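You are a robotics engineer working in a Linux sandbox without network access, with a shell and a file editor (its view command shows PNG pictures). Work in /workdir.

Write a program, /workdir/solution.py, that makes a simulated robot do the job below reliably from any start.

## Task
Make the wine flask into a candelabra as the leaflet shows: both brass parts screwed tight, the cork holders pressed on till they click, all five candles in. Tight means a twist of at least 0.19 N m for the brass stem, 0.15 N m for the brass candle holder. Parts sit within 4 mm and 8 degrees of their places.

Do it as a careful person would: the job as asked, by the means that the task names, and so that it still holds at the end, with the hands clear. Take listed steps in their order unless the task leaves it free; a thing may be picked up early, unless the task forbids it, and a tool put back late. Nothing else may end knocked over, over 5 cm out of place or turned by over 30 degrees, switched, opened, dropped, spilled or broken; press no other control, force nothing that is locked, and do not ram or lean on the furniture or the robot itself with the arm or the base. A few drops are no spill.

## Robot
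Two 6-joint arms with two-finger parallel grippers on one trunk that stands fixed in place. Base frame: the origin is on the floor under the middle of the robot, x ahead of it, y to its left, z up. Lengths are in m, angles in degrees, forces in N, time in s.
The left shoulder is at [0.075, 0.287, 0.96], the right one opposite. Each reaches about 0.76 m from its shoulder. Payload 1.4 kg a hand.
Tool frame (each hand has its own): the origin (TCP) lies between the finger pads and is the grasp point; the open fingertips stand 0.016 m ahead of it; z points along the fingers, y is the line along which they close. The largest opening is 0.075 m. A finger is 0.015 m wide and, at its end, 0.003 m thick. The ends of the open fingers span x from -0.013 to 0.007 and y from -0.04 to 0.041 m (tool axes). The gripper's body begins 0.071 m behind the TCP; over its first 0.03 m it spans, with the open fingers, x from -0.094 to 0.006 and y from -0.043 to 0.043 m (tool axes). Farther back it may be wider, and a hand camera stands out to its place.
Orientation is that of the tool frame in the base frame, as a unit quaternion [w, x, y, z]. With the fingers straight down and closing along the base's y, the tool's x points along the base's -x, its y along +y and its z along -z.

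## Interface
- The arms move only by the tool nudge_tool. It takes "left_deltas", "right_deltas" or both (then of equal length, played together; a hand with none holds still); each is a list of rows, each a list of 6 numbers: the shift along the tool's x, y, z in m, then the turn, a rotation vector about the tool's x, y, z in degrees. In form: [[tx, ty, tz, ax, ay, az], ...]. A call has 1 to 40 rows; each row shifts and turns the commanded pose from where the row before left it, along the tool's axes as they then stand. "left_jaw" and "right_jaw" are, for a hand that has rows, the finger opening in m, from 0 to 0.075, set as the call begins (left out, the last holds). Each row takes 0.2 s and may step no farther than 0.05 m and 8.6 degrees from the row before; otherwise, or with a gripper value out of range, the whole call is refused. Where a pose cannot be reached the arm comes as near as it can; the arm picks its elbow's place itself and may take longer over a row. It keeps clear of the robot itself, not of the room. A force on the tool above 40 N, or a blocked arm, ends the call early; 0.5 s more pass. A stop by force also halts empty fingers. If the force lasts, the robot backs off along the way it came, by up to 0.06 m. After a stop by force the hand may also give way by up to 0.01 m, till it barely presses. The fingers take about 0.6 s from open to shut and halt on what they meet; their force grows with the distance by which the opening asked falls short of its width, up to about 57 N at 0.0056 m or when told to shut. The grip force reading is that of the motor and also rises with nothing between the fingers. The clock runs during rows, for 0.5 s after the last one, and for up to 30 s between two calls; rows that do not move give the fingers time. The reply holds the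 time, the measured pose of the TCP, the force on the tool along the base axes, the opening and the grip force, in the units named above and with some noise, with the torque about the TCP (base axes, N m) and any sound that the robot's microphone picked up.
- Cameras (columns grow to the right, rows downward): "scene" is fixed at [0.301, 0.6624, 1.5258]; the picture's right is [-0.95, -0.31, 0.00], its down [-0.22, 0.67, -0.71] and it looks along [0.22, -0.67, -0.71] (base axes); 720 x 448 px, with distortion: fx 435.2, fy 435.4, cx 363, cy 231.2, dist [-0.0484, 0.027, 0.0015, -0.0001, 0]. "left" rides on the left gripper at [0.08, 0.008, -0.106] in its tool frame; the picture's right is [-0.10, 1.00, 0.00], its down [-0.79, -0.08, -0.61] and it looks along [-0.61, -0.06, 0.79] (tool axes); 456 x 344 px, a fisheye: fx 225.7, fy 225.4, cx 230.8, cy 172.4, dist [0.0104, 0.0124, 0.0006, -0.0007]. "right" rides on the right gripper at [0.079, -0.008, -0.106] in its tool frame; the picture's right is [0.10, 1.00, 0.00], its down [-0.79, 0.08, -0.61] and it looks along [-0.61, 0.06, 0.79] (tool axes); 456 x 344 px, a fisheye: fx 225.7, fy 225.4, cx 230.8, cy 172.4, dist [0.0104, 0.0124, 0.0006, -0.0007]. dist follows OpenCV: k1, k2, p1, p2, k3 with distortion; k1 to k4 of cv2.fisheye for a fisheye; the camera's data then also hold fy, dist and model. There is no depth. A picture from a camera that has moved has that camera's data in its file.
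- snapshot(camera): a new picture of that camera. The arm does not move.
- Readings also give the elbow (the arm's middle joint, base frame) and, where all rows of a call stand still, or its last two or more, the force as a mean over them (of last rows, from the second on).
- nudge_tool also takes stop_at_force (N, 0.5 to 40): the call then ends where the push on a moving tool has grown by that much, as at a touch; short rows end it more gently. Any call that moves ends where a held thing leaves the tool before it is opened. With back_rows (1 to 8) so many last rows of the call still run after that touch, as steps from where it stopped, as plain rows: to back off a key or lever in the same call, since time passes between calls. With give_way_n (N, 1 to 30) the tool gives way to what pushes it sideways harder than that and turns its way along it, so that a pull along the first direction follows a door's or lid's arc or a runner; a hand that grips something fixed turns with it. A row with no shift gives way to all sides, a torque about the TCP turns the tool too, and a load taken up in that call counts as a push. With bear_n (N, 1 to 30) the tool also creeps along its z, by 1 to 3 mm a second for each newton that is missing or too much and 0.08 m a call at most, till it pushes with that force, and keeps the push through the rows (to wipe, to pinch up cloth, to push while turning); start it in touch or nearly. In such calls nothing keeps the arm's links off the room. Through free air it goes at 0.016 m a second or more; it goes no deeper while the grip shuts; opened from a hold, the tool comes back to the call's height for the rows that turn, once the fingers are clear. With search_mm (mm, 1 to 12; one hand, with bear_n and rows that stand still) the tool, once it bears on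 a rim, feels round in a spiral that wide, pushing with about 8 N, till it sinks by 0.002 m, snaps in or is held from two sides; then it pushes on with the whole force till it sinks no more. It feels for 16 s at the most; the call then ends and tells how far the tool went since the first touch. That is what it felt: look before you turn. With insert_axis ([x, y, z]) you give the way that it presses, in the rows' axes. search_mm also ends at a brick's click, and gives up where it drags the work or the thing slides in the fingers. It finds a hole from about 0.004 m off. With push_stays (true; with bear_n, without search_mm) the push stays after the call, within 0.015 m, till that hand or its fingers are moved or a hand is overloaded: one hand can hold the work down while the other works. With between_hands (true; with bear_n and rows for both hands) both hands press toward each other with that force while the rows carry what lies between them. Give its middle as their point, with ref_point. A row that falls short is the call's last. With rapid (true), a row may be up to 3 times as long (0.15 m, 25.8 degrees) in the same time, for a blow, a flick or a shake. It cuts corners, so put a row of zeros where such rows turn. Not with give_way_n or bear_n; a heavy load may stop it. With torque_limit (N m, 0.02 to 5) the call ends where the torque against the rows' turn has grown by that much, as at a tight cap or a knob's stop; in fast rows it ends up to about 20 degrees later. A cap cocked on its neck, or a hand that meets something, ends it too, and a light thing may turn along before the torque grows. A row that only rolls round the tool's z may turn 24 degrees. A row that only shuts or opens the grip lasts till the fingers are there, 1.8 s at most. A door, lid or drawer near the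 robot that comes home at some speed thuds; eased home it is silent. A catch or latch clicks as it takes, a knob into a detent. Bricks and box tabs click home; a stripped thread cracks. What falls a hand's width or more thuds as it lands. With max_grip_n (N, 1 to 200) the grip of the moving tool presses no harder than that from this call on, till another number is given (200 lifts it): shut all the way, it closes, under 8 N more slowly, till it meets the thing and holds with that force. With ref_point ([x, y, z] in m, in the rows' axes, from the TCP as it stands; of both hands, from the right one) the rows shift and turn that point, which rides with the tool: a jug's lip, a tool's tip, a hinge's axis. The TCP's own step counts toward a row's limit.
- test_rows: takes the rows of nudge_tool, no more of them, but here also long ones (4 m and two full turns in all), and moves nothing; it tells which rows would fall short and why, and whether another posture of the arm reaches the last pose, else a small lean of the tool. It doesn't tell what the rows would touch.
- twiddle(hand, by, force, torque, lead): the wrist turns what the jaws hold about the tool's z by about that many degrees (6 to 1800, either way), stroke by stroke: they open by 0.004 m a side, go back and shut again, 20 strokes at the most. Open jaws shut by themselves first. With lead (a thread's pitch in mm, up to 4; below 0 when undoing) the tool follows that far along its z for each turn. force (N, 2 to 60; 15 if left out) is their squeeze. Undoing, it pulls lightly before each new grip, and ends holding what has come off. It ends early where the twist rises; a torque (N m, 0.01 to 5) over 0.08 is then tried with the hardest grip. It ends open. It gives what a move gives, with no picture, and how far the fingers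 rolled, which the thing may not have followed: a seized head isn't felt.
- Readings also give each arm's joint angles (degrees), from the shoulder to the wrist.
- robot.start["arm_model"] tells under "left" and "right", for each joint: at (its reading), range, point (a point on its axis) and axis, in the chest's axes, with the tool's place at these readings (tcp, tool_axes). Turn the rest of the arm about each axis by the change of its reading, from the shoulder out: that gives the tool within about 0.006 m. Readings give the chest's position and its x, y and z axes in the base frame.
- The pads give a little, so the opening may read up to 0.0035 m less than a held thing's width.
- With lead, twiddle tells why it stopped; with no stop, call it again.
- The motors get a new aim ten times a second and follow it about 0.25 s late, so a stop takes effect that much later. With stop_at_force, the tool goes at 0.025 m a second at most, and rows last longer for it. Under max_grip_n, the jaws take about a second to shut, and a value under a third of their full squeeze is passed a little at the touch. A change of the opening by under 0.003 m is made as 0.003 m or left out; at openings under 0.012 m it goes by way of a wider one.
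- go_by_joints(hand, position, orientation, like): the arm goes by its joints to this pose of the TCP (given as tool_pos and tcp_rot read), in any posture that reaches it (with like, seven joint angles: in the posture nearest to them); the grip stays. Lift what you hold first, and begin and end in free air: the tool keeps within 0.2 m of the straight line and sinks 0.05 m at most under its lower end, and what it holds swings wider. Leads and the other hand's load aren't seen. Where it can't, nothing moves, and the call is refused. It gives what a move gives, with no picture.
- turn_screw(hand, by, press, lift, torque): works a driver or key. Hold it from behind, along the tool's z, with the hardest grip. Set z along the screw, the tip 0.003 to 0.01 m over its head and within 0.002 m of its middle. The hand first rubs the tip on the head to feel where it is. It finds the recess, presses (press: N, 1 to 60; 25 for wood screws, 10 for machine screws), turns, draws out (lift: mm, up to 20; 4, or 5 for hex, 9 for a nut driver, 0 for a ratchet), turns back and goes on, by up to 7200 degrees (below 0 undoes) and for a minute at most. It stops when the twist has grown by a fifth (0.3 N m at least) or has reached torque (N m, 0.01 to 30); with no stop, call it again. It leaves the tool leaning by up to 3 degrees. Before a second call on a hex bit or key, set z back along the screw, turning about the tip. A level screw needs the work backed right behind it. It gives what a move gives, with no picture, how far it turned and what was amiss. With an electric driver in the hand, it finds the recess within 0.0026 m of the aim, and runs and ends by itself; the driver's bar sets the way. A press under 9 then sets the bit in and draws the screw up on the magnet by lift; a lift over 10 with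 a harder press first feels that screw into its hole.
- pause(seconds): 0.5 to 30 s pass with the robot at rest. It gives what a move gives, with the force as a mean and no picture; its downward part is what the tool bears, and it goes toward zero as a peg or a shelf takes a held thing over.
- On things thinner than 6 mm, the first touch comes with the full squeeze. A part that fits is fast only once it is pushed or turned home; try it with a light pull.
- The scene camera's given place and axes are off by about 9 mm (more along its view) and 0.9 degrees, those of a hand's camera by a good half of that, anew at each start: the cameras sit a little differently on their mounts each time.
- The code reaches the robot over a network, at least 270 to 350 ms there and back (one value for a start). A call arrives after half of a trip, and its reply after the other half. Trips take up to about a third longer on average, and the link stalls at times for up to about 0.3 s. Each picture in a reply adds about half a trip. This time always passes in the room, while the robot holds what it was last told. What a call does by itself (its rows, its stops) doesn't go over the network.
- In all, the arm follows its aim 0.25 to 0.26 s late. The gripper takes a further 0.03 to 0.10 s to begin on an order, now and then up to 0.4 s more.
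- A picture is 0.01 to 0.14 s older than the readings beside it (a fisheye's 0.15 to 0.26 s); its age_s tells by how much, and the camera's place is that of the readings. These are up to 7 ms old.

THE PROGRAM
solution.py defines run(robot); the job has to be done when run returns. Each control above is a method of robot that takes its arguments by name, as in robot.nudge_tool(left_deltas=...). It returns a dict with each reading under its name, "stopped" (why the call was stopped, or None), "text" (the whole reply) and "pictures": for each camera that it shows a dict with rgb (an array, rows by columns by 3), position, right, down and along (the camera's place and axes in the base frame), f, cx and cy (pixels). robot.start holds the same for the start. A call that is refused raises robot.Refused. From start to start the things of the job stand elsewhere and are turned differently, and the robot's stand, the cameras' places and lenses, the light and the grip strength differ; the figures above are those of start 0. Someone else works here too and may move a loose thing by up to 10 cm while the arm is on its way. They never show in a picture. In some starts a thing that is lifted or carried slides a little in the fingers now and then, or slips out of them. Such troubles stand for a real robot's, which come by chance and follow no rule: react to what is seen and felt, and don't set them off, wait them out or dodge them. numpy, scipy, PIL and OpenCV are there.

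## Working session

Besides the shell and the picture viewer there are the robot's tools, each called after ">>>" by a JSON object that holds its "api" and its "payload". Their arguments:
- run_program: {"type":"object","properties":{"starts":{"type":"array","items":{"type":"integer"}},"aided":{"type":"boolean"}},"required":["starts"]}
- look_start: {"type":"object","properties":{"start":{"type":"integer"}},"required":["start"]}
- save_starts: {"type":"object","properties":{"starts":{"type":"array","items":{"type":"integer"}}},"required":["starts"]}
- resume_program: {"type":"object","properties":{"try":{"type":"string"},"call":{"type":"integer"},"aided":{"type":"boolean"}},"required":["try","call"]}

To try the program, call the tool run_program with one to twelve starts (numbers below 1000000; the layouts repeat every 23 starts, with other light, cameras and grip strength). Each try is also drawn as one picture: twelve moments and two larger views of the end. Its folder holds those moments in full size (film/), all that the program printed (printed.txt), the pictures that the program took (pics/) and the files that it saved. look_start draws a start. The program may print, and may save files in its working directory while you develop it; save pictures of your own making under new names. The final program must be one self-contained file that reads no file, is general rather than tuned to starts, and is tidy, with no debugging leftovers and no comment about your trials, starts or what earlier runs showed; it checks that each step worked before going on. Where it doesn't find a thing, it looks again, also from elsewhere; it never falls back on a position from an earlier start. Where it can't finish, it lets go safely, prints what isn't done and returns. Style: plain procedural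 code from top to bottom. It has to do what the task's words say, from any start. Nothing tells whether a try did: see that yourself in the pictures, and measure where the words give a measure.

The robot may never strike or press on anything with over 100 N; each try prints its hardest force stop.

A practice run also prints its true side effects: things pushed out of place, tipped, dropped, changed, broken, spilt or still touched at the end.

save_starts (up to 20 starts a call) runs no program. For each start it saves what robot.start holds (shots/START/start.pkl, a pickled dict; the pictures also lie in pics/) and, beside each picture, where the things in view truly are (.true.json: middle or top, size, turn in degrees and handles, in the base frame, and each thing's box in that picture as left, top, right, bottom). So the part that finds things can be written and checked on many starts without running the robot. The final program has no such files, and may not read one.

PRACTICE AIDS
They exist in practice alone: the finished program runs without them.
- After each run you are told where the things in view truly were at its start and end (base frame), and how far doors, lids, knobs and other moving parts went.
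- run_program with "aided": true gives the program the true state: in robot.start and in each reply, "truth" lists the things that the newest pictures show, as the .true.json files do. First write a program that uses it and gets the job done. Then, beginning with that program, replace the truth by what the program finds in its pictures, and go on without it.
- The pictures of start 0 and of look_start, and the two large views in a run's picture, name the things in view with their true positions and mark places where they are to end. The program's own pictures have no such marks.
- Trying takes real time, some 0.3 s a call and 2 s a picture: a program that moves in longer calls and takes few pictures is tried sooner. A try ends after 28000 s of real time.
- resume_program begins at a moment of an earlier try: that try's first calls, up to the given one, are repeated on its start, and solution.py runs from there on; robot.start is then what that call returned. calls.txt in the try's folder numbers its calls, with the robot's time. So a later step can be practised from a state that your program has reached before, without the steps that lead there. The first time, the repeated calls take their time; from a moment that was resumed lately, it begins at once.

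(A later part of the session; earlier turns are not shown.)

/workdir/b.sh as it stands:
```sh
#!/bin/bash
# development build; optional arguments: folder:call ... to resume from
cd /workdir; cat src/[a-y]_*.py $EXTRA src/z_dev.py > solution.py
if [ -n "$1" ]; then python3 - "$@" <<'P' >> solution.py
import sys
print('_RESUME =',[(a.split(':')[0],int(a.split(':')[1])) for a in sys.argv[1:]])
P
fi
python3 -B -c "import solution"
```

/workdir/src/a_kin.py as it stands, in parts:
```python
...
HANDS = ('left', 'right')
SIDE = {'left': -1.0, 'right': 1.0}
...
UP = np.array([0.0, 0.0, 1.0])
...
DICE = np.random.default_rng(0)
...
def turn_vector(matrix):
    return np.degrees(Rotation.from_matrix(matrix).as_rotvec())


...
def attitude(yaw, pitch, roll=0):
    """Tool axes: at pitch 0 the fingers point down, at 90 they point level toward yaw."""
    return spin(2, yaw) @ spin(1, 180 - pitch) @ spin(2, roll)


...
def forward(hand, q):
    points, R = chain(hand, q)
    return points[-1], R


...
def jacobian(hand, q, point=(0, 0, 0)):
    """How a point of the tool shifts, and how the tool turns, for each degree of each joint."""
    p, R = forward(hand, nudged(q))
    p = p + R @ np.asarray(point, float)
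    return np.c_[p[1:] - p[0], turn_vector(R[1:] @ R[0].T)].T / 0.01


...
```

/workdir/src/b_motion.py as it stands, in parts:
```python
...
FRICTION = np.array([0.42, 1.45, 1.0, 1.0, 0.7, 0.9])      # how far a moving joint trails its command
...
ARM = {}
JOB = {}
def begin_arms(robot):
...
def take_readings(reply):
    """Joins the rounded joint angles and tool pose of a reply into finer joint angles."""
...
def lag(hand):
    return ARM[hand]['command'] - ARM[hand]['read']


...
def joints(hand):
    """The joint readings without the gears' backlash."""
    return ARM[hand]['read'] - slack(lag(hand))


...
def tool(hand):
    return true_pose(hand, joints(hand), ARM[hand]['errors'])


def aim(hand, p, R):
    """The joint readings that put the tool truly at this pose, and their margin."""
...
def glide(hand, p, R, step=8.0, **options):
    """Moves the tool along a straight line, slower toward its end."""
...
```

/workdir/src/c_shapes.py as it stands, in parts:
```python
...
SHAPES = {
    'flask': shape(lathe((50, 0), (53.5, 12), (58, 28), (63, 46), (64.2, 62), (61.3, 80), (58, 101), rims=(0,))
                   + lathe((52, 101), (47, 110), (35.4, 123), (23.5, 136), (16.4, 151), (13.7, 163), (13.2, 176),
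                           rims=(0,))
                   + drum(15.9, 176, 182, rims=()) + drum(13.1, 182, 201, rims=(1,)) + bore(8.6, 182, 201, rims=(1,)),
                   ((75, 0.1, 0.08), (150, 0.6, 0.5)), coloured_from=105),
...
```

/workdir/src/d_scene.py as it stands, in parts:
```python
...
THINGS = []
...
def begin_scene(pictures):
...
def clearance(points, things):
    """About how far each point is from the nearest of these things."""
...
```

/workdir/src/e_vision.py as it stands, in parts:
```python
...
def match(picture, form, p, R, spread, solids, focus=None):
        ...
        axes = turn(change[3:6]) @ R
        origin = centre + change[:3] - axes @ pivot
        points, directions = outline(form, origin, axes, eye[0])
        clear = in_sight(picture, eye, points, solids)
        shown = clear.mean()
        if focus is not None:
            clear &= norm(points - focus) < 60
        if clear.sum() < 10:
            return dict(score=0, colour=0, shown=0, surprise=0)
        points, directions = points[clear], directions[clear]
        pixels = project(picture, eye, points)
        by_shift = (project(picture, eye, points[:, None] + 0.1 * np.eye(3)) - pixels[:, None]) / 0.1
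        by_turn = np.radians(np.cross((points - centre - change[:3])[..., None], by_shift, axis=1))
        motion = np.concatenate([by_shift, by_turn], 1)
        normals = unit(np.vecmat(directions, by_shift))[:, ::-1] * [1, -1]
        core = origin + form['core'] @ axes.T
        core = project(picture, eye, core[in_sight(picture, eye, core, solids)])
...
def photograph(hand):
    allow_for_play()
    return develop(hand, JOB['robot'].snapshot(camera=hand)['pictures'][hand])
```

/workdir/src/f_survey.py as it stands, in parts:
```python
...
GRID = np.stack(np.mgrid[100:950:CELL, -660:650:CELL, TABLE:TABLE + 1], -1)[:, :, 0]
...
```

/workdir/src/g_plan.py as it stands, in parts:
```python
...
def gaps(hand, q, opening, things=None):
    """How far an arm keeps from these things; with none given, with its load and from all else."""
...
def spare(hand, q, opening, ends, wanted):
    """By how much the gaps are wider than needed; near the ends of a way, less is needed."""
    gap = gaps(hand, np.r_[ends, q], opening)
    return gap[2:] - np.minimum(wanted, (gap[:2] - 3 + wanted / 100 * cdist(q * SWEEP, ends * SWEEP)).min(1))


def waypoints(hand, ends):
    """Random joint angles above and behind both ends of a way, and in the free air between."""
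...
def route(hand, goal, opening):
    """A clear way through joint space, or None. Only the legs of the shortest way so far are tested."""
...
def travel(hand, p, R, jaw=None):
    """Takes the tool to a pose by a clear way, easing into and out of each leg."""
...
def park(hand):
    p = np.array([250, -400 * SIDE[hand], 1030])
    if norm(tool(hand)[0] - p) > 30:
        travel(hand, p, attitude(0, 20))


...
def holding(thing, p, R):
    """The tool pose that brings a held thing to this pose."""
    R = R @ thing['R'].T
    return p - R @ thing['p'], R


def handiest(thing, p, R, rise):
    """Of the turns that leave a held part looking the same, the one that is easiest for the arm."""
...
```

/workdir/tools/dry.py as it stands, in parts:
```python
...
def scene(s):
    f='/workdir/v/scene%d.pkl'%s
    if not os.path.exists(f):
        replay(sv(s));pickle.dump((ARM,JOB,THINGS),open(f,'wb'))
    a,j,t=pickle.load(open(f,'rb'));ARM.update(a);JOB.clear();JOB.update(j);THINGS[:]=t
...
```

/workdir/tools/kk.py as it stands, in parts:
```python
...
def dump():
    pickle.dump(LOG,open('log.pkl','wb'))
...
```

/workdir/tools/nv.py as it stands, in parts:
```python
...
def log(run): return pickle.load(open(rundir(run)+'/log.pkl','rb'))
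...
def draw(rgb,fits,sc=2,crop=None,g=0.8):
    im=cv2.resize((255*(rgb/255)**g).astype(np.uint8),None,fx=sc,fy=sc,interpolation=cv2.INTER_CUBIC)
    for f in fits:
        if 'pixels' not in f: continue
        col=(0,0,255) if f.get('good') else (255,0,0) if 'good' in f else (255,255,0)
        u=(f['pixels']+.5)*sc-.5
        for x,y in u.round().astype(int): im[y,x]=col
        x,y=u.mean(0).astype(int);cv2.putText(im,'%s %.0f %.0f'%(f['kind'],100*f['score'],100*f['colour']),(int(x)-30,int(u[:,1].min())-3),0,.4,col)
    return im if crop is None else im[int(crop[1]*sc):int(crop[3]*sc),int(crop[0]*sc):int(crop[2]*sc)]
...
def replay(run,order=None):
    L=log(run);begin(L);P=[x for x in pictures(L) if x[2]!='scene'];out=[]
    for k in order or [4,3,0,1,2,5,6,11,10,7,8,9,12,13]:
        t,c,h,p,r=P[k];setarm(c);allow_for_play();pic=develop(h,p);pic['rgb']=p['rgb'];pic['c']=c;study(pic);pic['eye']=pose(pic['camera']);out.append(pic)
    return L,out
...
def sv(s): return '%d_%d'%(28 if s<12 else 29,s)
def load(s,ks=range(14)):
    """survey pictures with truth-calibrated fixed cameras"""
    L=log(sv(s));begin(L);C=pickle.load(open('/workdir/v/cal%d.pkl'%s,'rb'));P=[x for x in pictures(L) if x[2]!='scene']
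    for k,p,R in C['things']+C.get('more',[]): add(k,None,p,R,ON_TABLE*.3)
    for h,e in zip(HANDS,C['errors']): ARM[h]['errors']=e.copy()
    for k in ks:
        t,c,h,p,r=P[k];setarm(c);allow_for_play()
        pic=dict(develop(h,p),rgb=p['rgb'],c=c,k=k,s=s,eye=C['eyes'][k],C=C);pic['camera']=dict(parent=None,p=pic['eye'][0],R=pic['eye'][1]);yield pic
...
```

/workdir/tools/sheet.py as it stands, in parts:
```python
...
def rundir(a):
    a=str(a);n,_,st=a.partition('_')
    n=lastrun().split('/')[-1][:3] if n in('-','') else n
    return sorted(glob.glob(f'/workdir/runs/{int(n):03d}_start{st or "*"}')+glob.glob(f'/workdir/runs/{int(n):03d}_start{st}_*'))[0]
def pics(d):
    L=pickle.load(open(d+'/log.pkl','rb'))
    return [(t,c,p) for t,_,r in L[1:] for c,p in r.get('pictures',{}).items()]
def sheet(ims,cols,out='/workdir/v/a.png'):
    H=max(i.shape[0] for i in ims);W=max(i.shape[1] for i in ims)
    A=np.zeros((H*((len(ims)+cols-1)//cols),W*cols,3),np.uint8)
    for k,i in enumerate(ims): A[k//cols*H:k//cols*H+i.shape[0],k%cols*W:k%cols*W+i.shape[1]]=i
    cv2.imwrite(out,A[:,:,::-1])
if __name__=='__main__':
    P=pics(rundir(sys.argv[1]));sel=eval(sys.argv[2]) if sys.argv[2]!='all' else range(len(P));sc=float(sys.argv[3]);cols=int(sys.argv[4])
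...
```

View /workdir/runs/032_start0/film.png

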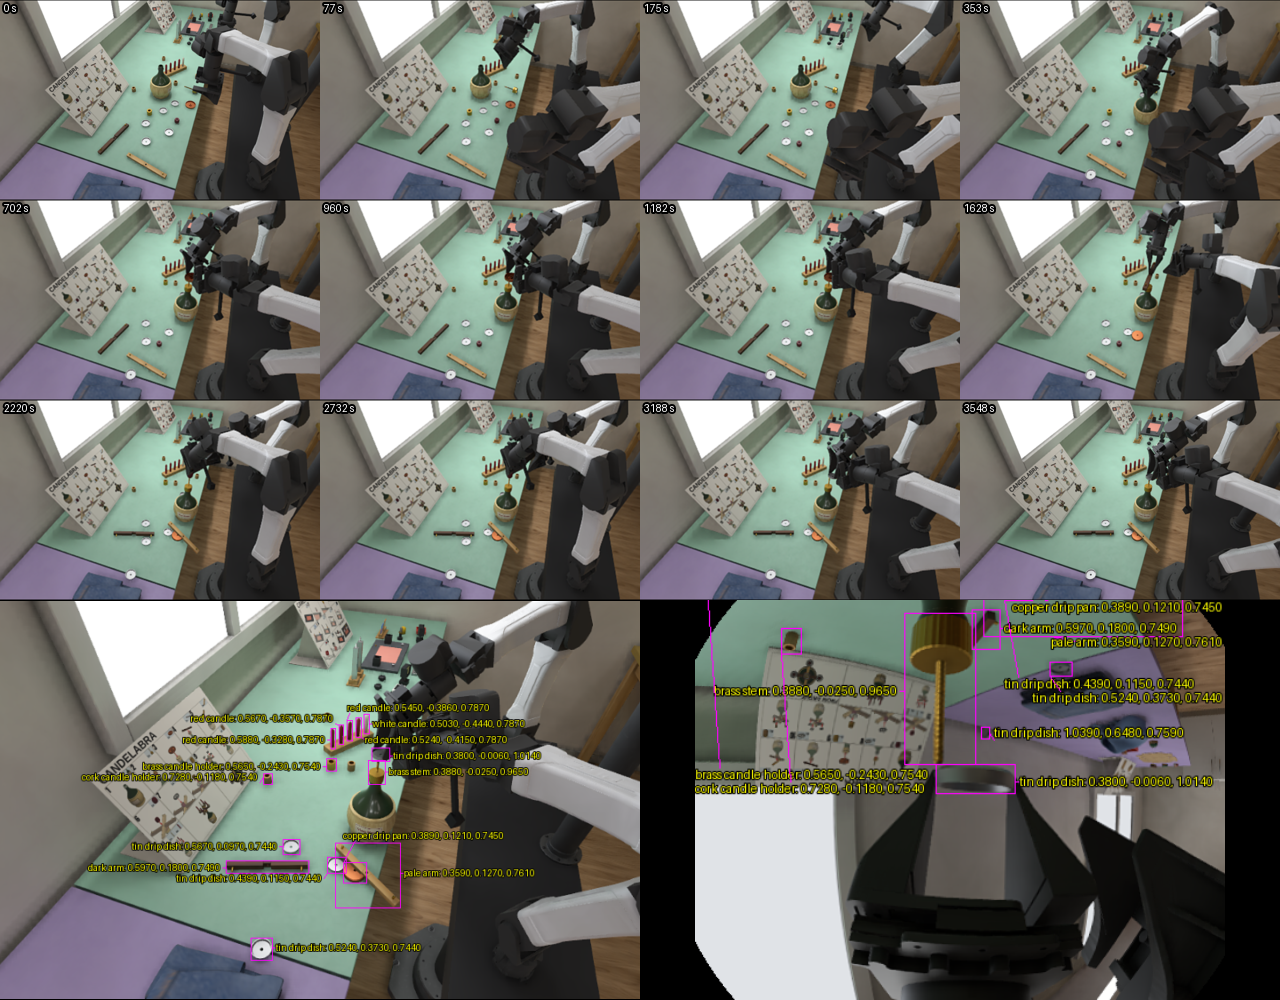

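```bash
cd /workdir && cat > tools/w.py <<'E'
# w.py run pics scale cols [crop]: pictures with their fits
import sys,pickle,glob,numpy as np,cv2
from sheet import sheet,rundir
def files(d):
    fs=sorted(glob.glob(d+'/pics/*.png'),key=lambda f:int(f.split('/')[-1].split('_')[0]));n=sum(t=='snapshot' for t,c,r in pickle.load(open(d+'/log.pkl','rb')))
    return [None]+fs[len(fs)-n:]
if __name__=='__main__':
    ims=[];sc=float(sys.argv[2]);crop=eval(sys.argv[4]) if len(sys.argv)>4 else None
    for item in sys.argv[1].split():
        run,ks=item.split(':');d=rundir(run);F=files(d);N=pickle.load(open(d+'/notes.pkl','rb'))
        for k in eval('['+ks+']'):
            im=cv2.resize((255*(cv2.imread(F[abs(k)])[...,::-1]/255)**.75).astype(np.uint8),None,fx=sc,fy=sc,interpolation=cv2.INTER_CUBIC)
            for f in N:
                if f['pic']!=k or f['kind']=='fingers' or('good' not in f and f['score']<.5): continue
                col=(0,255,255) if f.get('good') else (255,0,0) if 'good' in f else (255,255,0);u=(f['pixels']/32+.5)*sc-.5
                for x,y in u.round().astype(int): im[y,x]=col
                cv2.putText(im,'%s %.0f %.0f'%(f['kind'],100*f['score'],f['surprise']),(int(u[:,0].max())+3,int(u[:,1].mean())),0,.4,col)
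            if crop: im=im[int(crop[1]*sc):int(crop[3]*sc),int(crop[0]*sc):int(crop[2]*sc)].copy()
            cv2.putText(im,'%s %d %s'%(run,abs(k),F[abs(k)].split('_')[-1][0]),(2,11),0,.4,(255,255,0));ims.append(im)
    sheet(ims,int(sys.argv[3]))
E
grep -v "   at " runs/032_start3/say.txt | head -48 | cut -c1-150; ./py tools/w.py "32_3:6,7,8,9" 1.4 2 "(0,0,456,240)"
```

```text
[34|10] STEP flask
[34|10] site [400. -20. 740.] from [455. -56. 740.]
[34|10] fetch flask right [455. -55. 841.] pitch 25.00
[45|14]   got 31.50 [ 0.9 -0.4  0.8]
[47|15]   hold r 0.74 2 False [ 70.6  -0.2 162.3] [-0.41  0.   -0.91]
[47|15] put flask [400. -20. 740.]
[49|16]   hold r 0.73 1 False [ 70.2  -0.2 162.3] [-0.41  0.   -0.91]
[51|17]   hold r 0.74 0 False [ 70.1  -0.2 162.3] [-0.41  0.   -0.91]
[59|18] STEP lay out
[59|18] shift holder 6.40 12
[59|18] fetch holder left [301. -78. 754.] pitch 35.00
[70|22]   got 27.10 [-1.1  0.1 -1.1]
[72|23]   hold l 0.65 1 False [ 8.4 -0.2 23.5] [-0.58 -0.01 -0.81]
[72|23] put holder [515. 180. 740.]
[72|23] TROUBLE lay out no clear way for the left arm
[72|23] STEP stem
[73|23]   watch 3.94 214.00
[75|24]   hold l 0.66 2 False [ 8.1 -0.3 23.7] [-0.58 -0.01 -0.81]
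[76|25]   hold r 0.80 2 False [ 8.1 -0.3 23.7] [-0.57 -0.01 -0.82]
[76|25]   line [-5.64  3.67  1.92] miss 6.79 askew 1.8 yaw [ 1.2  1.3 -0.2]
[84|26]   hold l 0.69 1 False [ 8.  -0.3 23.7] [-0.58 -0.01 -0.82]
[85|27]   hold r 0.81 2 False [ 8.1 -0.3 23.7] [-0.57 -0.01 -0.82]
[85|27]   line [ 1.17 -2.05  9.99] miss 2.26 askew 0.1 yaw [-0.1 -0.   0.2]
[93|28]   hold l 0.65 1 False [ 8.1 -0.3 23.6] [-0.58 -0.01 -0.82]
[94|29]   hold r 0.75 3 False [ 8.  -0.4 23.6] [-0.57 -0.01 -0.82]
[94|29]   line [-1.85  2.3   0.4 ] miss 2.97 askew 0.7 yaw [ 0.5  0.6 -0.1]
[100|30]   hold l 0.68 1 False [ 8.  -0.4 23.6] [-0.57 -0.01 -0.82]
[101|31]   hold r 0.78 2 False [ 8.  -0.4 23.7] [-0.58 -0.01 -0.82]
[101|31]   line [ 0.5  -0.04  2.77] miss 0.44 askew 0.6 yaw [0.5 0.2 0. ]
[108|32]   hold l 0.68 1 False [ 8.  -0.4 23.6] [-0.58 -0.01 -0.82]
[109|33]   hold r 0.75 2 False [ 8.  -0.4 23.5] [-0.58 -0.01 -0.82]
[109|33]   line [-1.12  1.67  1.43] miss 2.04 askew 1.0 yaw [0.8 0.6 0.1]
[117|34]   hold l 0.66 1 False [ 8.  -0.4 23.5] [-0.58 -0.01 -0.82]
[118|35]   hold r 0.77 2 False [ 7.9 -0.4 23.4] [-0.57 -0.01 -0.82]
[118|35]   line [-2.56  0.93  1.61] miss 2.77 askew 0.8 yaw [ 0.2  0.7 -0.1]
[124|36]   hold l 0.69 1 False [ 8.  -0.4 23.5] [-0.58 -0.01 -0.82]
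[125|37]   hold r 0.79 2 False [ 8.1 -0.4 23.5] [-0.58 -0.01 -0.82]
[125|37]   line [0.89 0.65 2.76] miss 1.09 askew 0.4 yaw [ 0.4 -0.1  0.2]
[133|38]   hold l 0.69 1 False [ 8.1 -0.4 23.4] [-0.58 -0.01 -0.82]
[134|39]   hold r 0.67 1 False [ 8.1 -0.4 23.4] [-0.58 -0.01 -0.82]
[134|39]   DIP stem 0 [ 0.6 -1.8 -0.9] [ 0.1  2.   0.3 -1.3  0.8  0.4]
[136|40]   hold l 0.69 0 False [ 8.1 -0.4 23.4] [-0.58 -0.01 -0.82]
[137|41]   hold r 0.70 1 True [10.1 -0.6 24.9] [-0.57 -0.04 -0.82]
[137|41]   line [ 1.2  -1.72  5.08] miss 2.22 askew 1.9 yaw [ 0.5 -1.9 -0. ]
[144|42]   hold l 0.68 1 True [ 7.4 -0.6 24.4] [-0.58 -0.01 -0.82]
[145|43]   hold r 0.76 2 False [ 8.  -0.4 23.6] [-0.58 -0.01 -0.82]
[145|43]   line [-1.8   2.53  2.82] miss 2.93 askew 1.0 yaw [0.9 0.2 0.6]
[152|44]   hold l 0.69 1 False [ 7.9 -0.5 23.6] [-0.58 -0.01 -0.82]
```

View /workdir/v/a.png

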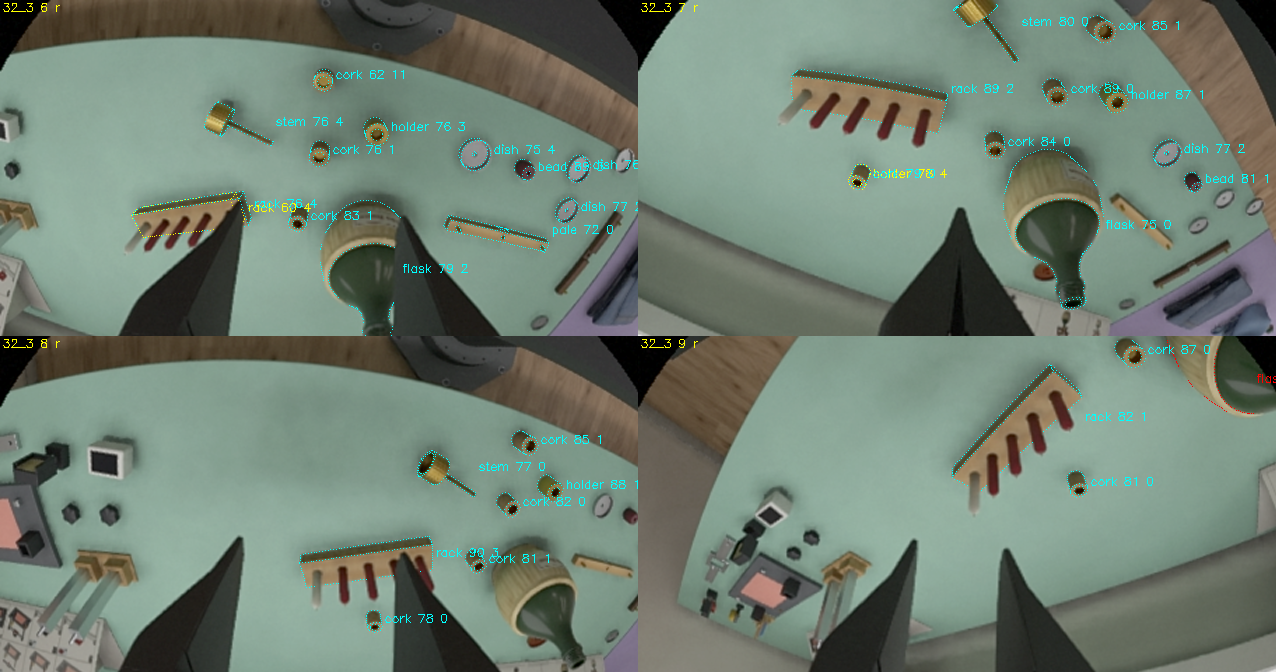

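```bash
cd /workdir && cat > tools/j.py <<'E'
from nv import *
L=log(sys.argv[1]);h=sys.argv[2];a,b=int(sys.argv[3]),int(sys.argv[4])
for hh in HANDS: ARM[hh]={}
last=None
for k,(t,c,r) in enumerate(L[:-1]):
    if t!='nudge_tool' or not a<=c['call']<=b: continue
    take_readings(r);q=ARM[h]['read'];cm=L[k+1][1]['arm'][h]['command']
    if last is not None: print(c['call'],'dc',(cm-last[0]).round(1),'dq',(q-last[1]).round(2),'lag',(cm-q).round(1),(forward(h,q)[0]-forward(h,last[1])[0]).round(1))
    last=cm,q
print(q,'\n',jacobian(h,q)[:3])
E
./py tools/j.py 32_3 left 76 115
```

```text
78 dc [ 0.4  1.1  0.8 -0.3 -1.6 -0.6] dq [ 0.03  0.05  0.02 -0.05 -0.59 -0.07] lag [-0.1 -0.5 -0.3 -2.  -0.5  0.2] [-1.2 -1.5 -0.4]
79 dc [ 0.   0.   0.  -0.3 -0.2  0. ] dq [ 0.05 -0.01  0.02 -0.47  0.06  0.05] lag [-0.2 -0.5 -0.3 -1.8 -0.8  0.2] [ 1.1 -1.3  0.8]
80 dc [0.  0.  0.  3.4 1.8 0. ] dq [-0.03 -0.01  0.01  0.91  0.21  0.  ] lag [-0.1 -0.5 -0.4  0.6  0.8  0.2] [-2.1  3.  -1.7]
81 dc [ 0.  -0.6  0.  -2.6 -0.6  0. ] dq [-0.02 -0.02 -0.01 -0.08 -0.09 -0.01] lag [-0.1 -1.1 -0.3 -1.9  0.3  0.2] [ 0.2 -0.3  0.3]
82 dc [ 0.  -0.1  0.  -0.7  0.   0. ] dq [-0.01 -0.01  0.01 -0.59  0.04  0.01] lag [-0.1 -1.2 -0.4 -2.   0.2  0.2] [ 1.8 -1.3  1.1]
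83 dc [ 0.   0.8  0.  -0.1 -1.2  0. ] dq [ 0.04  0.07 -0.04 -0.49 -0.22  0.03] lag [-0.1 -0.4 -0.3 -1.6 -0.8  0.2] [ 0.9 -2.1  0.6]
86 dc [-0.5 -1.2  3.4 -1.3 -0.2 -1.4] dq [-0.21 -0.09  2.06 -1.09 -0.3  -0.61] lag [-0.5 -1.6  1.  -1.8 -0.7 -0.6] [ -2.4   3.8 -10.2]
87 dc [ 0.4 -0.4 -0.8 -0.5  1.7  0.5] dq [ 0.05 -0.11 -0.03 -0.8   0.52  0.11] lag [-0.1 -1.8  0.3 -1.5  0.5 -0.3] [ 3.1 -1.3  2.5]
88 dc [ 0.   1.3  0.   3.3 -1.7  0. ] dq [ 0.03  0.02  0.01  1.4  -0.31 -0.03] lag [-0.1 -0.6  0.3  0.3 -0.9 -0.2] [-4.8  2.7 -2.8]
89 dc [ 0.  -0.7  0.  -2.8 -0.2  0. ] dq [ 0.02  0.01 -0.   -0.31 -0.4   0.04] lag [-0.1 -1.3  0.3 -2.1 -0.7 -0.3] [ 0.  -1.8  0.5]
90 dc [ 0.  -0.3  0.  -0.8  2.   0. ] dq [-0.02 -0.04  0.02 -0.89  0.57 -0.02] lag [-0.1 -1.6  0.3 -2.   0.7 -0.3] [ 3.7 -0.8  1.8]
91 dc [ 0.  -0.3  0.   3.5 -1.7  0. ] dq [-0.04  0.02 -0.06  1.17 -0.29 -0.02] lag [-0.1 -1.9  0.4  0.4 -0.7 -0.2] [-3.5  2.4 -1.9]
92 dc [ 0.  -0.3  0.  -2.7 -0.2  0. ] dq [ 0.07 -0.06  0.05 -0.44  0.04  0.04] lag [-0.1 -2.1  0.3 -1.9 -1.  -0.3] [ 0.8 -1.3  1. ]
95 dc [ 1.   0.7 -1.9  0.   2.2  1.5] dq [ 0.43 -0.14 -0.7  -0.21  0.52  0.3 ] lag [ 0.4 -1.2 -0.9 -1.7  0.7  0.9] [ 1.3 -4.1  5.9]
96 dc [-0.4  2.5  0.6  3.3  0.1 -0.7] dq [-0.1   0.51  0.01  1.37  0.04 -0.12] lag [ 0.1  0.8 -0.2  0.3  0.8  0.3] [-3.2  4.2 -6.5]
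97 dc [ 0.  -2.1  0.  -2.8 -0.6  0. ] dq [ 0.03 -0.11  0.02 -0.26  0.02  0.1 ] lag [ 0.1 -1.2 -0.3 -2.2  0.1  0.3] [ 0.5 -0.8  1.2]
98 dc [ 0.  -0.2  0.  -0.9  0.   0. ] dq [ 0.03 -0.06  0.   -0.91 -0.04 -0.03] lag [ 0.1 -1.3 -0.3 -2.2  0.2  0.3] [ 2.4 -2.5  2.1]
99 dc [0.  0.9 0.  1.6 0.7 0. ] dq [-0.02  0.04  0.    0.03  0.13 -0.03] lag [ 0.1 -0.4 -0.3 -0.7  0.8  0.3] [ 0.3  0.5 -0.4]
102 dc [ 0.   0.   0.   2.2 -1.8  0. ] dq [ 0.02  0.06 -0.04  1.5  -0.38 -0.03] lag [ 0.1 -0.5 -0.2  0.  -0.7  0.3] [-5.   2.8 -3. ]
103 dc [ 0.  -0.6  0.  -2.7  1.6  0. ] dq [ 0.   -0.05 -0.01 -0.94  0.46  0.07] lag [ 0.1 -1.  -0.2 -1.8  0.5  0.3] [ 3.6 -1.5  2.2]
104 dc [ 0.   0.   0.  -0.4 -1.5  0. ] dq [-0.02  0.01  0.03 -0.1  -0.31 -0.01] lag [ 0.1 -1.  -0.2 -2.1 -0.7  0.3] [-0.3 -0.7 -0.1]
105 dc [ 0.   0.7  0.  -0.4 -0.1  0. ] dq [ 0.03  0.02 -0.   -0.84 -0.04 -0.  ] lag [ 0.1 -0.3 -0.2 -1.6 -0.8  0.3] [ 2.2 -2.4  1.4]
106 dc [0.  0.  0.  3.6 0.6 0. ] dq [-0.    0.02  0.02  1.33 -0.01  0.02] lag [ 0.1 -0.3 -0.3  0.6 -0.2  0.3] [-3.9  3.4 -2.7]
107 dc [ 0.  -0.8  0.  -2.8  1.1  0. ] dq [-0.   -0.07 -0.02 -0.48  0.34 -0.  ] lag [ 0.1 -1.  -0.2 -1.7  0.6  0.3] [ 2.1 -0.5  1.5]
110 dc [-0.  -0.8  1.9 -0.9 -1.9  0. ] dq [ 0.01 -0.01  0.46 -0.56 -0.55  0.  ] lag [ 0.  -1.8  1.2 -2.1 -0.8  0.3] [-0.9 -1.4 -1.8]
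111 dc [ 0.  -0.4 -0.9 -0.3  1.9  0. ] dq [-0.02 -0.13 -0.   -0.87  0.49 -0.01] lag [ 0.  -2.1  0.4 -1.5  0.6  0.3] [ 3.6 -1.   2.7]
112 dc [ 0.   1.5  0.   3.5 -1.7  0. ] dq [-0.    0.04  0.02  1.52 -0.49 -0.02] lag [ 0.1 -0.6  0.3  0.5 -0.5  0.3] [-5.4  2.9 -3.3]
113 dc [ 0.  -1.   0.  -2.8  1.5  0. ] dq [ 0.02 -0.02 -0.03 -0.39  0.4  -0.02] lag [ 0.  -1.6  0.4 -2.   0.6  0.3] [ 1.9 -0.3  1. ]
114 dc [ 0.  -0.3  0.  -0.6 -0.5  0. ] dq [ 0.03  0.04 -0.01 -0.66 -0.03  0.05] lag [ 0.  -2.   0.4 -1.9  0.1  0.3] [ 1.7 -2.   1. ]
115 dc [ 0.  -0.4  0.   3.5  0.7  0. ] dq [-0.11 -0.22 -0.03  1.2   0.03 -0.07] lag [ 0.1 -2.1  0.4  0.4  0.8  0.3] [-2.7  3.8 -0.3]
[41.42 19.47 88.04 37.06 90.5   2.22] 
 [[-5.35  0.14 -3.11 -2.9   1.92 -0.49]
 [-6.06 -0.13  2.75  2.56  2.18 -0.59]
 [ 0.   -7.73 -6.2  -1.81 -0.    0.01]]
```

```bash
cd /workdir && cat > exp/u1.py <<'E'
def run(robot):
    begin_arms(robot);begin_scene(robot.start['pictures'])
    for hand in HANDS:
        p, R = tool(hand)
        if p[2] < 990: glide(hand, np.r_[p[:2], 1000], R, step=30)
    for hand in sorted(HANDS, key=lambda hand: SIDE[hand] * tool(hand)[0][1]): park(hand)
    for h in HANDS: travel(h,np.array([480,-SIDE[h]*200,1020]),attitude(SIDE[h]*14,35))
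    D=[]
    def both(name,f,still=0):
        k={}
        for h in HANDS:
            path=np.array([ARM[h]['command']]+list(f(h)));path=np.r_[path,path[[-1]*still]];p,R=forward(h,path)
            k[h+'_deltas']=np.c_[np.einsum('nij,ni->nj', R[:-1], np.diff(p, axis=0)) / 1000, turn_vector(R[:-1].mT @ R[1:])].round(9).tolist();ARM[h]['path']=path;ARM[h]['was']=ARM[h]['read']
        take_readings(robot.nudge_tool(**k))
        for h in HANDS: ARM[h]['command']=ARM[h]['path'][-1];D.append((name,h,ARM[h]['path'],ARM[h]['was'],ARM[h]['read']))
    for name,M in (('w',np.array([0,0,0,1,1,0.])),('s',np.array([1,1,0,0,0,0.])),('e',np.array([0,0,1,0,0,0.]))):
        F=FRICTION*M
        for way in (1,-1):
            both('pre'+name,lambda h:np.linspace(ARM[h]['command'],ARM[h]['command']-M*lag(h)+way*1.6*F,5)[1:])
            for k in range(10): both('ramp'+name,lambda h:[ARM[h]['command']+way*M*(.15 if name=='w' else .1)])
        C={h:np.mean([d[2][-1]-d[4] for d in D if d[0]=='ramp'+name and d[1]==h],0) for h in HANDS}
        mid=lambda h:ARM[h]['command']+M*(C[h]-lag(h))
        both('mid',lambda h:[mid(h)])
        for way in (1,-1):
            for a in (1.2,1.4,1.6,1.6,1.8,1.8,2.0,2.2): both('pulse'+name,lambda h:[mid(h)+way*a*F,mid(h)])
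        if name=='w':
            for k in range(12):
                t=M*DICE.normal()*.3
                both('dither',lambda h:[mid(h)+t+F*a*(-1)**i for i,a in enumerate(np.r_[np.linspace(2.8,1.4,8),0])])
    _pickle.dump(D,open('D.pkl','wb'))
E
EXTRA=exp/u1.py ./b.sh
```

```text
(no output)
```

>>> {"api": "run_program", "payload": {"starts": [3,4], "aided": true}}

```text
start 3: the program ran to its end; ended at 195 s after 135 calls; force stops 0; side effects: none; picture: runs/033_start3/film.png
truly, at the start (base frame, m): copper drip pan middle [0.627, 0.11, 0.745], turned -133.0 degrees; wooden bead middle [0.314, 0.143, 0.752], turned 3.0 degrees; dark arm middle [0.428, 0.388, 0.753], turned -7.0 degrees; pale arm middle [0.426, 0.162, 0.753], turned 89.0 degrees; tin drip dish middle [0.358, 0.269, 0.744], turned 82.0 degrees; red candle middle [0.458, -0.242, 0.787], turned -73.0 degrees; tin drip dish middle [0.622, 0.396, 0.744], turned -29.0 degrees; red candle middle [0.469, -0.276, 0.787], turned -73.0 degrees; tin drip dish middle [0.287, 0.247, 0.744], turned 151.0 degrees; red candle middle [0.479, -0.311, 0.787], turned -73.0 degrees; tin drip dish middle [0.242, 0.338, 0.744], turned -126.0 degrees; red candle middle [0.49, -0.345, 0.787], turned -73.0 degrees; tin drip dish middle [0.317, 0.064, 0.744], turned 103.0 degrees; white candle middle [0.501, -0.38, 0.787], turned -73.0 degrees; brass stem middle [0.337, -0.231, 0.758], turned 70.0 degrees; brass candle holder middle [0.315, -0.074, 0.754], turned -104.0 degrees
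truly, at the end (base frame, m): copper drip pan middle [0.627, 0.11, 0.745], turned -133.0 degrees; wooden bead middle [0.314, 0.143, 0.752], turned 3.0 degrees; dark arm middle [0.428, 0.388, 0.753], turned -7.0 degrees; pale arm middle [0.426, 0.162, 0.753], turned 89.0 degrees; tin drip dish middle [0.358, 0.269, 0.744], turned 82.0 degrees; red candle middle [0.458, -0.242, 0.787], turned -73.0 degrees; tin drip dish middle [0.622, 0.396, 0.744], turned -29.0 degrees; red candle middle [0.469, -0.276, 0.787], turned -73.0 degrees; tin drip dish middle [0.287, 0.247, 0.744], turned 151.0 degrees; red candle middle [0.479, -0.311, 0.787], turned -73.0 degrees; tin drip dish middle [0.242, 0.338, 0.744], turned -126.0 degrees; red candle middle [0.49, -0.345, 0.787], turned -73.0 degrees; tin drip dish middle [0.317, 0.064, 0.744], turned 103.0 degrees; white candle middle [0.501, -0.38, 0.787], turned -73.0 degrees; brass stem middle [0.337, -0.231, 0.758], turned 70.0 degrees; brass candle holder middle [0.315, -0.074, 0.754], turned -104.0 degrees

start 4: the program ran to its end; ended at 196 s after 135 calls; force stops 0; side effects: none; picture: runs/033_start4/film.png
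truly, at the start (base frame, m): copper drip pan middle [0.243, -0.053, 0.745], turned -60.0 degrees; wooden bead middle [0.516, 0.138, 0.752], turned 57.0 degrees; dark arm middle [0.438, 0.36, 0.753], turned -174.0 degrees; pale arm middle [0.427, 0.177, 0.753], turned -90.0 degrees; tin drip dish middle [0.344, 0.241, 0.744], turned -113.0 degrees; red candle middle [0.564, -0.317, 0.787], turned -109.0 degrees; tin drip dish middle [0.301, 0.066, 0.744], turned 125.0 degrees; red candle middle [0.552, -0.351, 0.787], turned -109.0 degrees; tin drip dish middle [0.281, 0.162, 0.744], turned -100.0 degrees; red candle middle [0.541, -0.385, 0.787], turned -109.0 degrees; tin drip dish middle [0.376, 0.125, 0.744], turned -179.0 degrees; red candle middle [0.529, -0.419, 0.787], turned -109.0 degrees; tin drip dish middle [0.26, 0.342, 0.744], turned -96.0 degrees; white candle middle [0.517, -0.453, 0.787], turned -109.0 degrees; brass stem middle [0.551, -0.201, 0.758], turned 54.0 degrees; brass candle holder middle [0.406, -0.266, 0.754], turned -50.0 degrees
truly, at the end (base frame, m): copper drip pan middle [0.243, -0.053, 0.745], turned -60.0 degrees; wooden bead middle [0.516, 0.138, 0.752], turned 57.0 degrees; dark arm middle [0.438, 0.36, 0.753], turned -174.0 degrees; pale arm middle [0.427, 0.177, 0.753], turned -90.0 degrees; tin drip dish middle [0.344, 0.241, 0.744], turned -113.0 degrees; red candle middle [0.564, -0.317, 0.787], turned -109.0 degrees; tin drip dish middle [0.301, 0.066, 0.744], turned 125.0 degrees; red candle middle [0.552, -0.351, 0.787], turned -109.0 degrees; tin drip dish middle [0.281, 0.162, 0.744], turned -100.0 degrees; red candle middle [0.541, -0.385, 0.787], turned -109.0 degrees; tin drip dish middle [0.376, 0.125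, 0.744], turned -179.0 degrees; red candle middle [0.529, -0.419, 0.787], turned -109.0 degrees; tin drip dish middle [0.26, 0.342, 0.744], turned -96.0 degrees; white candle middle [0.517, -0.453, 0.787], turned -109.0 degrees; brass stem middle [0.551, -0.201, 0.758], turned 54.0 degrees; brass candle holder middle [0.406, -0.266, 0.754], turned -50.0 degrees
```

```bash
cd /workdir && ./py - <<'E'
from nv import *
f=lambda v:' '.join('%d'%round(100*x) for x in v)
for s in (3,4):
  D=pickle.load(open(rundir('33_%d'%s)+'/D.pkl','rb'))
  for h in HANDS:
    print('==',s,h)
    for n,j in (('w',3),('w',4),('s',1),('e',2)):
        R=[d for d in D if d[0]=='ramp'+n and d[1]==h];P=[d for d in D if d[0]=='pulse'+n and d[1]==h]
        print('J%d lag'%(j+1),f([d[2][-1][j]-d[4][j] for d in R]),'| pulse',f([d[4][j]-d[3][j] for d in P]))
        if n=='w': print('   dither',f([d[2][-1][j]-d[4][j] for d in D if d[0]=='dither' and d[1]==h]))
E
```

```text
== 3 left
J4 lag 95 110 125 89 75 90 99 113 30 38 -119 -122 -95 -102 -119 -93 -113 -86 -97 -115 | pulse -1 10 26 6 24 -2 22 27 0 0 -19 -24 -24 -21 -21 -29
   dither -5 -15 -7 -18 -6 -30 16 -21 -25 -36 -17 -26
J5 lag 89 89 97 48 64 79 73 88 84 92 -66 -75 -66 -75 -90 -78 -89 -74 -83 -98 | pulse 5 0 -1 0 -1 6 0 9 -6 0 0 -4 -16 -14 -10 -20
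   dither 12 7 -3 -1 -12 17 -3 12 11 1 -1 12
J2 lag 162 114 119 111 119 131 140 150 162 138 -132 -117 -128 -137 -132 -122 -131 -144 -153 -162 | pulse 2 0 21 19 39 21 56 53 -3 -1 -5 -38 -28 -39 -80 -96
J3 lag 61 12 22 32 34 43 3 14 24 33 -74 -84 -94 -103 -92 -92 -102 -109 -118 -123 | pulse 0 -1 1 -1 2 12 0 46 0 0 -10 0 -35 -25 0 -48
== 3 right
J4 lag 118 99 105 82 86 100 109 70 75 91 -119 -98 -91 -94 -104 -116 -96 -106 -83 -92 | pulse 2 1 20 28 37 33 30 42 0 0 -1 -17 0 0 -20 -6
   dither 0 -8 -18 -59 -56 -45 -48 -42 -60 -42 -72 -67
J5 lag 91 46 61 76 72 87 81 55 70 64 -76 -81 -87 -92 -75 -73 -74 -89 -88 -104 | pulse 11 -1 0 0 1 -1 -1 23 0 0 0 -3 -1 0 -9 -11
   dither -1 -5 1 -16 -19 -16 -6 -6 2 -12 2 -8
J2 lag 59 67 80 89 87 54 64 74 80 84 -211 -188 -195 -199 -210 -188 -198 -208 -219 -201 | pulse 2 -3 36 7 0 30 23 39 -2 -6 -7 -26 -28 -9 -22 -24
J3 lag 138 152 139 148 156 167 171 150 160 139 -40 -50 -7 -17 -27 0 -10 -20 -1 -10 | pulse 20 16 11 22 22 40 6 11 -10 -8 4 -4 -3 -4 -43 -3
== 4 left
J4 lag 97 111 126 107 127 88 106 122 79 88 -102 -66 -56 -71 -76 -85 -100 -65 -65 -80 | pulse 0 0 0 5 21 11 18 18 -2 0 0 -1 -20 -3 -8 0
   dither -28 -16 10 -13 2 -12 -2 10 37 19 41 35
J5 lag 86 91 95 113 94 105 77 88 98 82 -77 -66 -78 -92 -59 -64 -79 -70 -79 -94 | pulse 2 0 0 -1 0 10 17 14 -4 4 0 -12 2 -3 -6 -11
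   dither -13 1 -5 -17 -4 16 -8 10 15 -8 -3 -16
J2 lag 158 133 137 150 158 167 174 184 199 149 -118 -109 -120 -92 -97 -97 -104 -114 -122 -126 | pulse 4 0 10 2 12 0 11 39 -1 -4 -48 -45 -39 -27 -25 -54
J3 lag -53 -51 -70 -60 -50 -68 -58 -48 -62 -53 -167 -178 -188 -198 -197 -175 -189 -197 -208 -218 | pulse 38 40 18 64 9 59 3 7 -1 0 -1 1 -41 -10 -21 -1
== 4 right
J4 lag 109 95 103 121 138 153 117 132 144 104 -96 -113 -124 -139 -157 -175 -182 -114 -118 -113 | pulse 0 -8 5 -4 4 5 11 2 -1 0 -9 -12 -10 1 -1 -29
   dither -10 -9 -11 -13 -15 -3 9 -18 -24 -20 -30 -44
J5 lag 93 58 70 84 71 83 71 86 70 65 -58 -62 -78 -52 -59 -40 -58 -71 -70 -64 | pulse 6 11 11 0 11 0 30 0 0 0 -4 -7 -12 2 -10 -9
   dither 13 1 -6 -20 -21 1 -12 -6 1 -28 -6 -14
J2 lag 87 96 106 112 119 85 96 113 124 102 -139 -144 -155 -139 -114 -125 -134 -109 -115 -128 | pulse 2 23 64 18 15 18 9 63 0 -6 -10 0 -4 -4 -42 -64
J3 lag 131 94 72 82 59 71 56 56 69 72 -64 -80 -90 -96 -112 -122 -128 -130 -114 -124 | pulse 0 8 -3 18 11 11 1 59 -2 3 -1 -7 8 -3 -3 8
```

```bash
cd /workdir && cat >> tools/nv.py <<'E'
import zlib
def state(run,call):
    K=pickle.load(open(rundir(run)+'/kept.pkl','rb'));call=max(k for k in K if k<=call);a,j,t=pickle.loads(zlib.decompress(K[call]))
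    ARM.update(a);JOB.clear();JOB.update(j);THINGS[:]=t
    for t in THINGS: t['form']=SHAPES[t['kind']]
    return call
def chartpic():
    im=np.dstack([JOB['leaflet']==0,JOB['bare'],JOB['clutter']==0]).astype(np.uint8)*150+np.uint8(JOB['inside']>0)[...,None]*60
    im[clearance(GRID+10*UP,THINGS)<3]=255
    return cv2.resize(im[::-1,::-1],None,fx=1.3,fy=1.3)
E
./py - <<'E'
from nv import *
state('32_3',72);h='left';t=ARM[h]['held'];p=np.array([515,180,740.]);R=handiest(t,p,np.eye(3),50);q,m=aim(h,*holding(t,p+50*UP,R));e=np.array([joints(h),q])
print(e,m,gaps(h,np.linspace(*e,10),27))
n=waypoints(h,e);print(len(n),spare(h,n,27,e,7).round())
print([route(h,q,27) is not None for k in range(4)])
ims=[]
for s in range(0,23,2):
    try: a,j,t=pickle.load(open('v/scene%d.pkl'%s,'rb'));JOB.update(j);THINGS[:]=t
    except: replay(sv(s));pickle.dump((ARM,JOB,THINGS),open('v/scene%d.pkl'%s,'wb'))
    ims.append(chartpic())
sheet(ims,4)
E
```

```text
[[ 54.85  28.97 113.44   3.44  83.72  -7.41]
 [ 13.85  32.31 107.32   3.53  88.96  -0.14]] 67.68296952192566 [ 14.14  -1.48 -21.81 -22.   -22.    -5.53  22.99  28.    28.    28.  ]
96 [  6.  21.  15.  21.  -9.  21.   7.  21.  20.  21. -10.  21.   5.  21.  15.  21.  16.  21. -10.  21.  15.  21.  11.  21.  21.  21.  21.  21.  18.  21.  21.  21.  21.  21.  21.  21.   6.  21.  21.
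  21.  21.  21.   2.  21.  21.  21.  -2.  21.  21.  14. -38.  21. -33.  14.  21.  21.  21.  21.  21.  21.  21.  21.  21.  21.  12.  21.  20. -44.  21.  21.  21.  21.  21. -24. -13.   9. -17. -40.
  21.  21.  21.   4.  -7.  21.  21.  21.  21.  -3.  21.  21.  21.  21.   6.  21.  21.  -7.]
[True, False, True, True]
```

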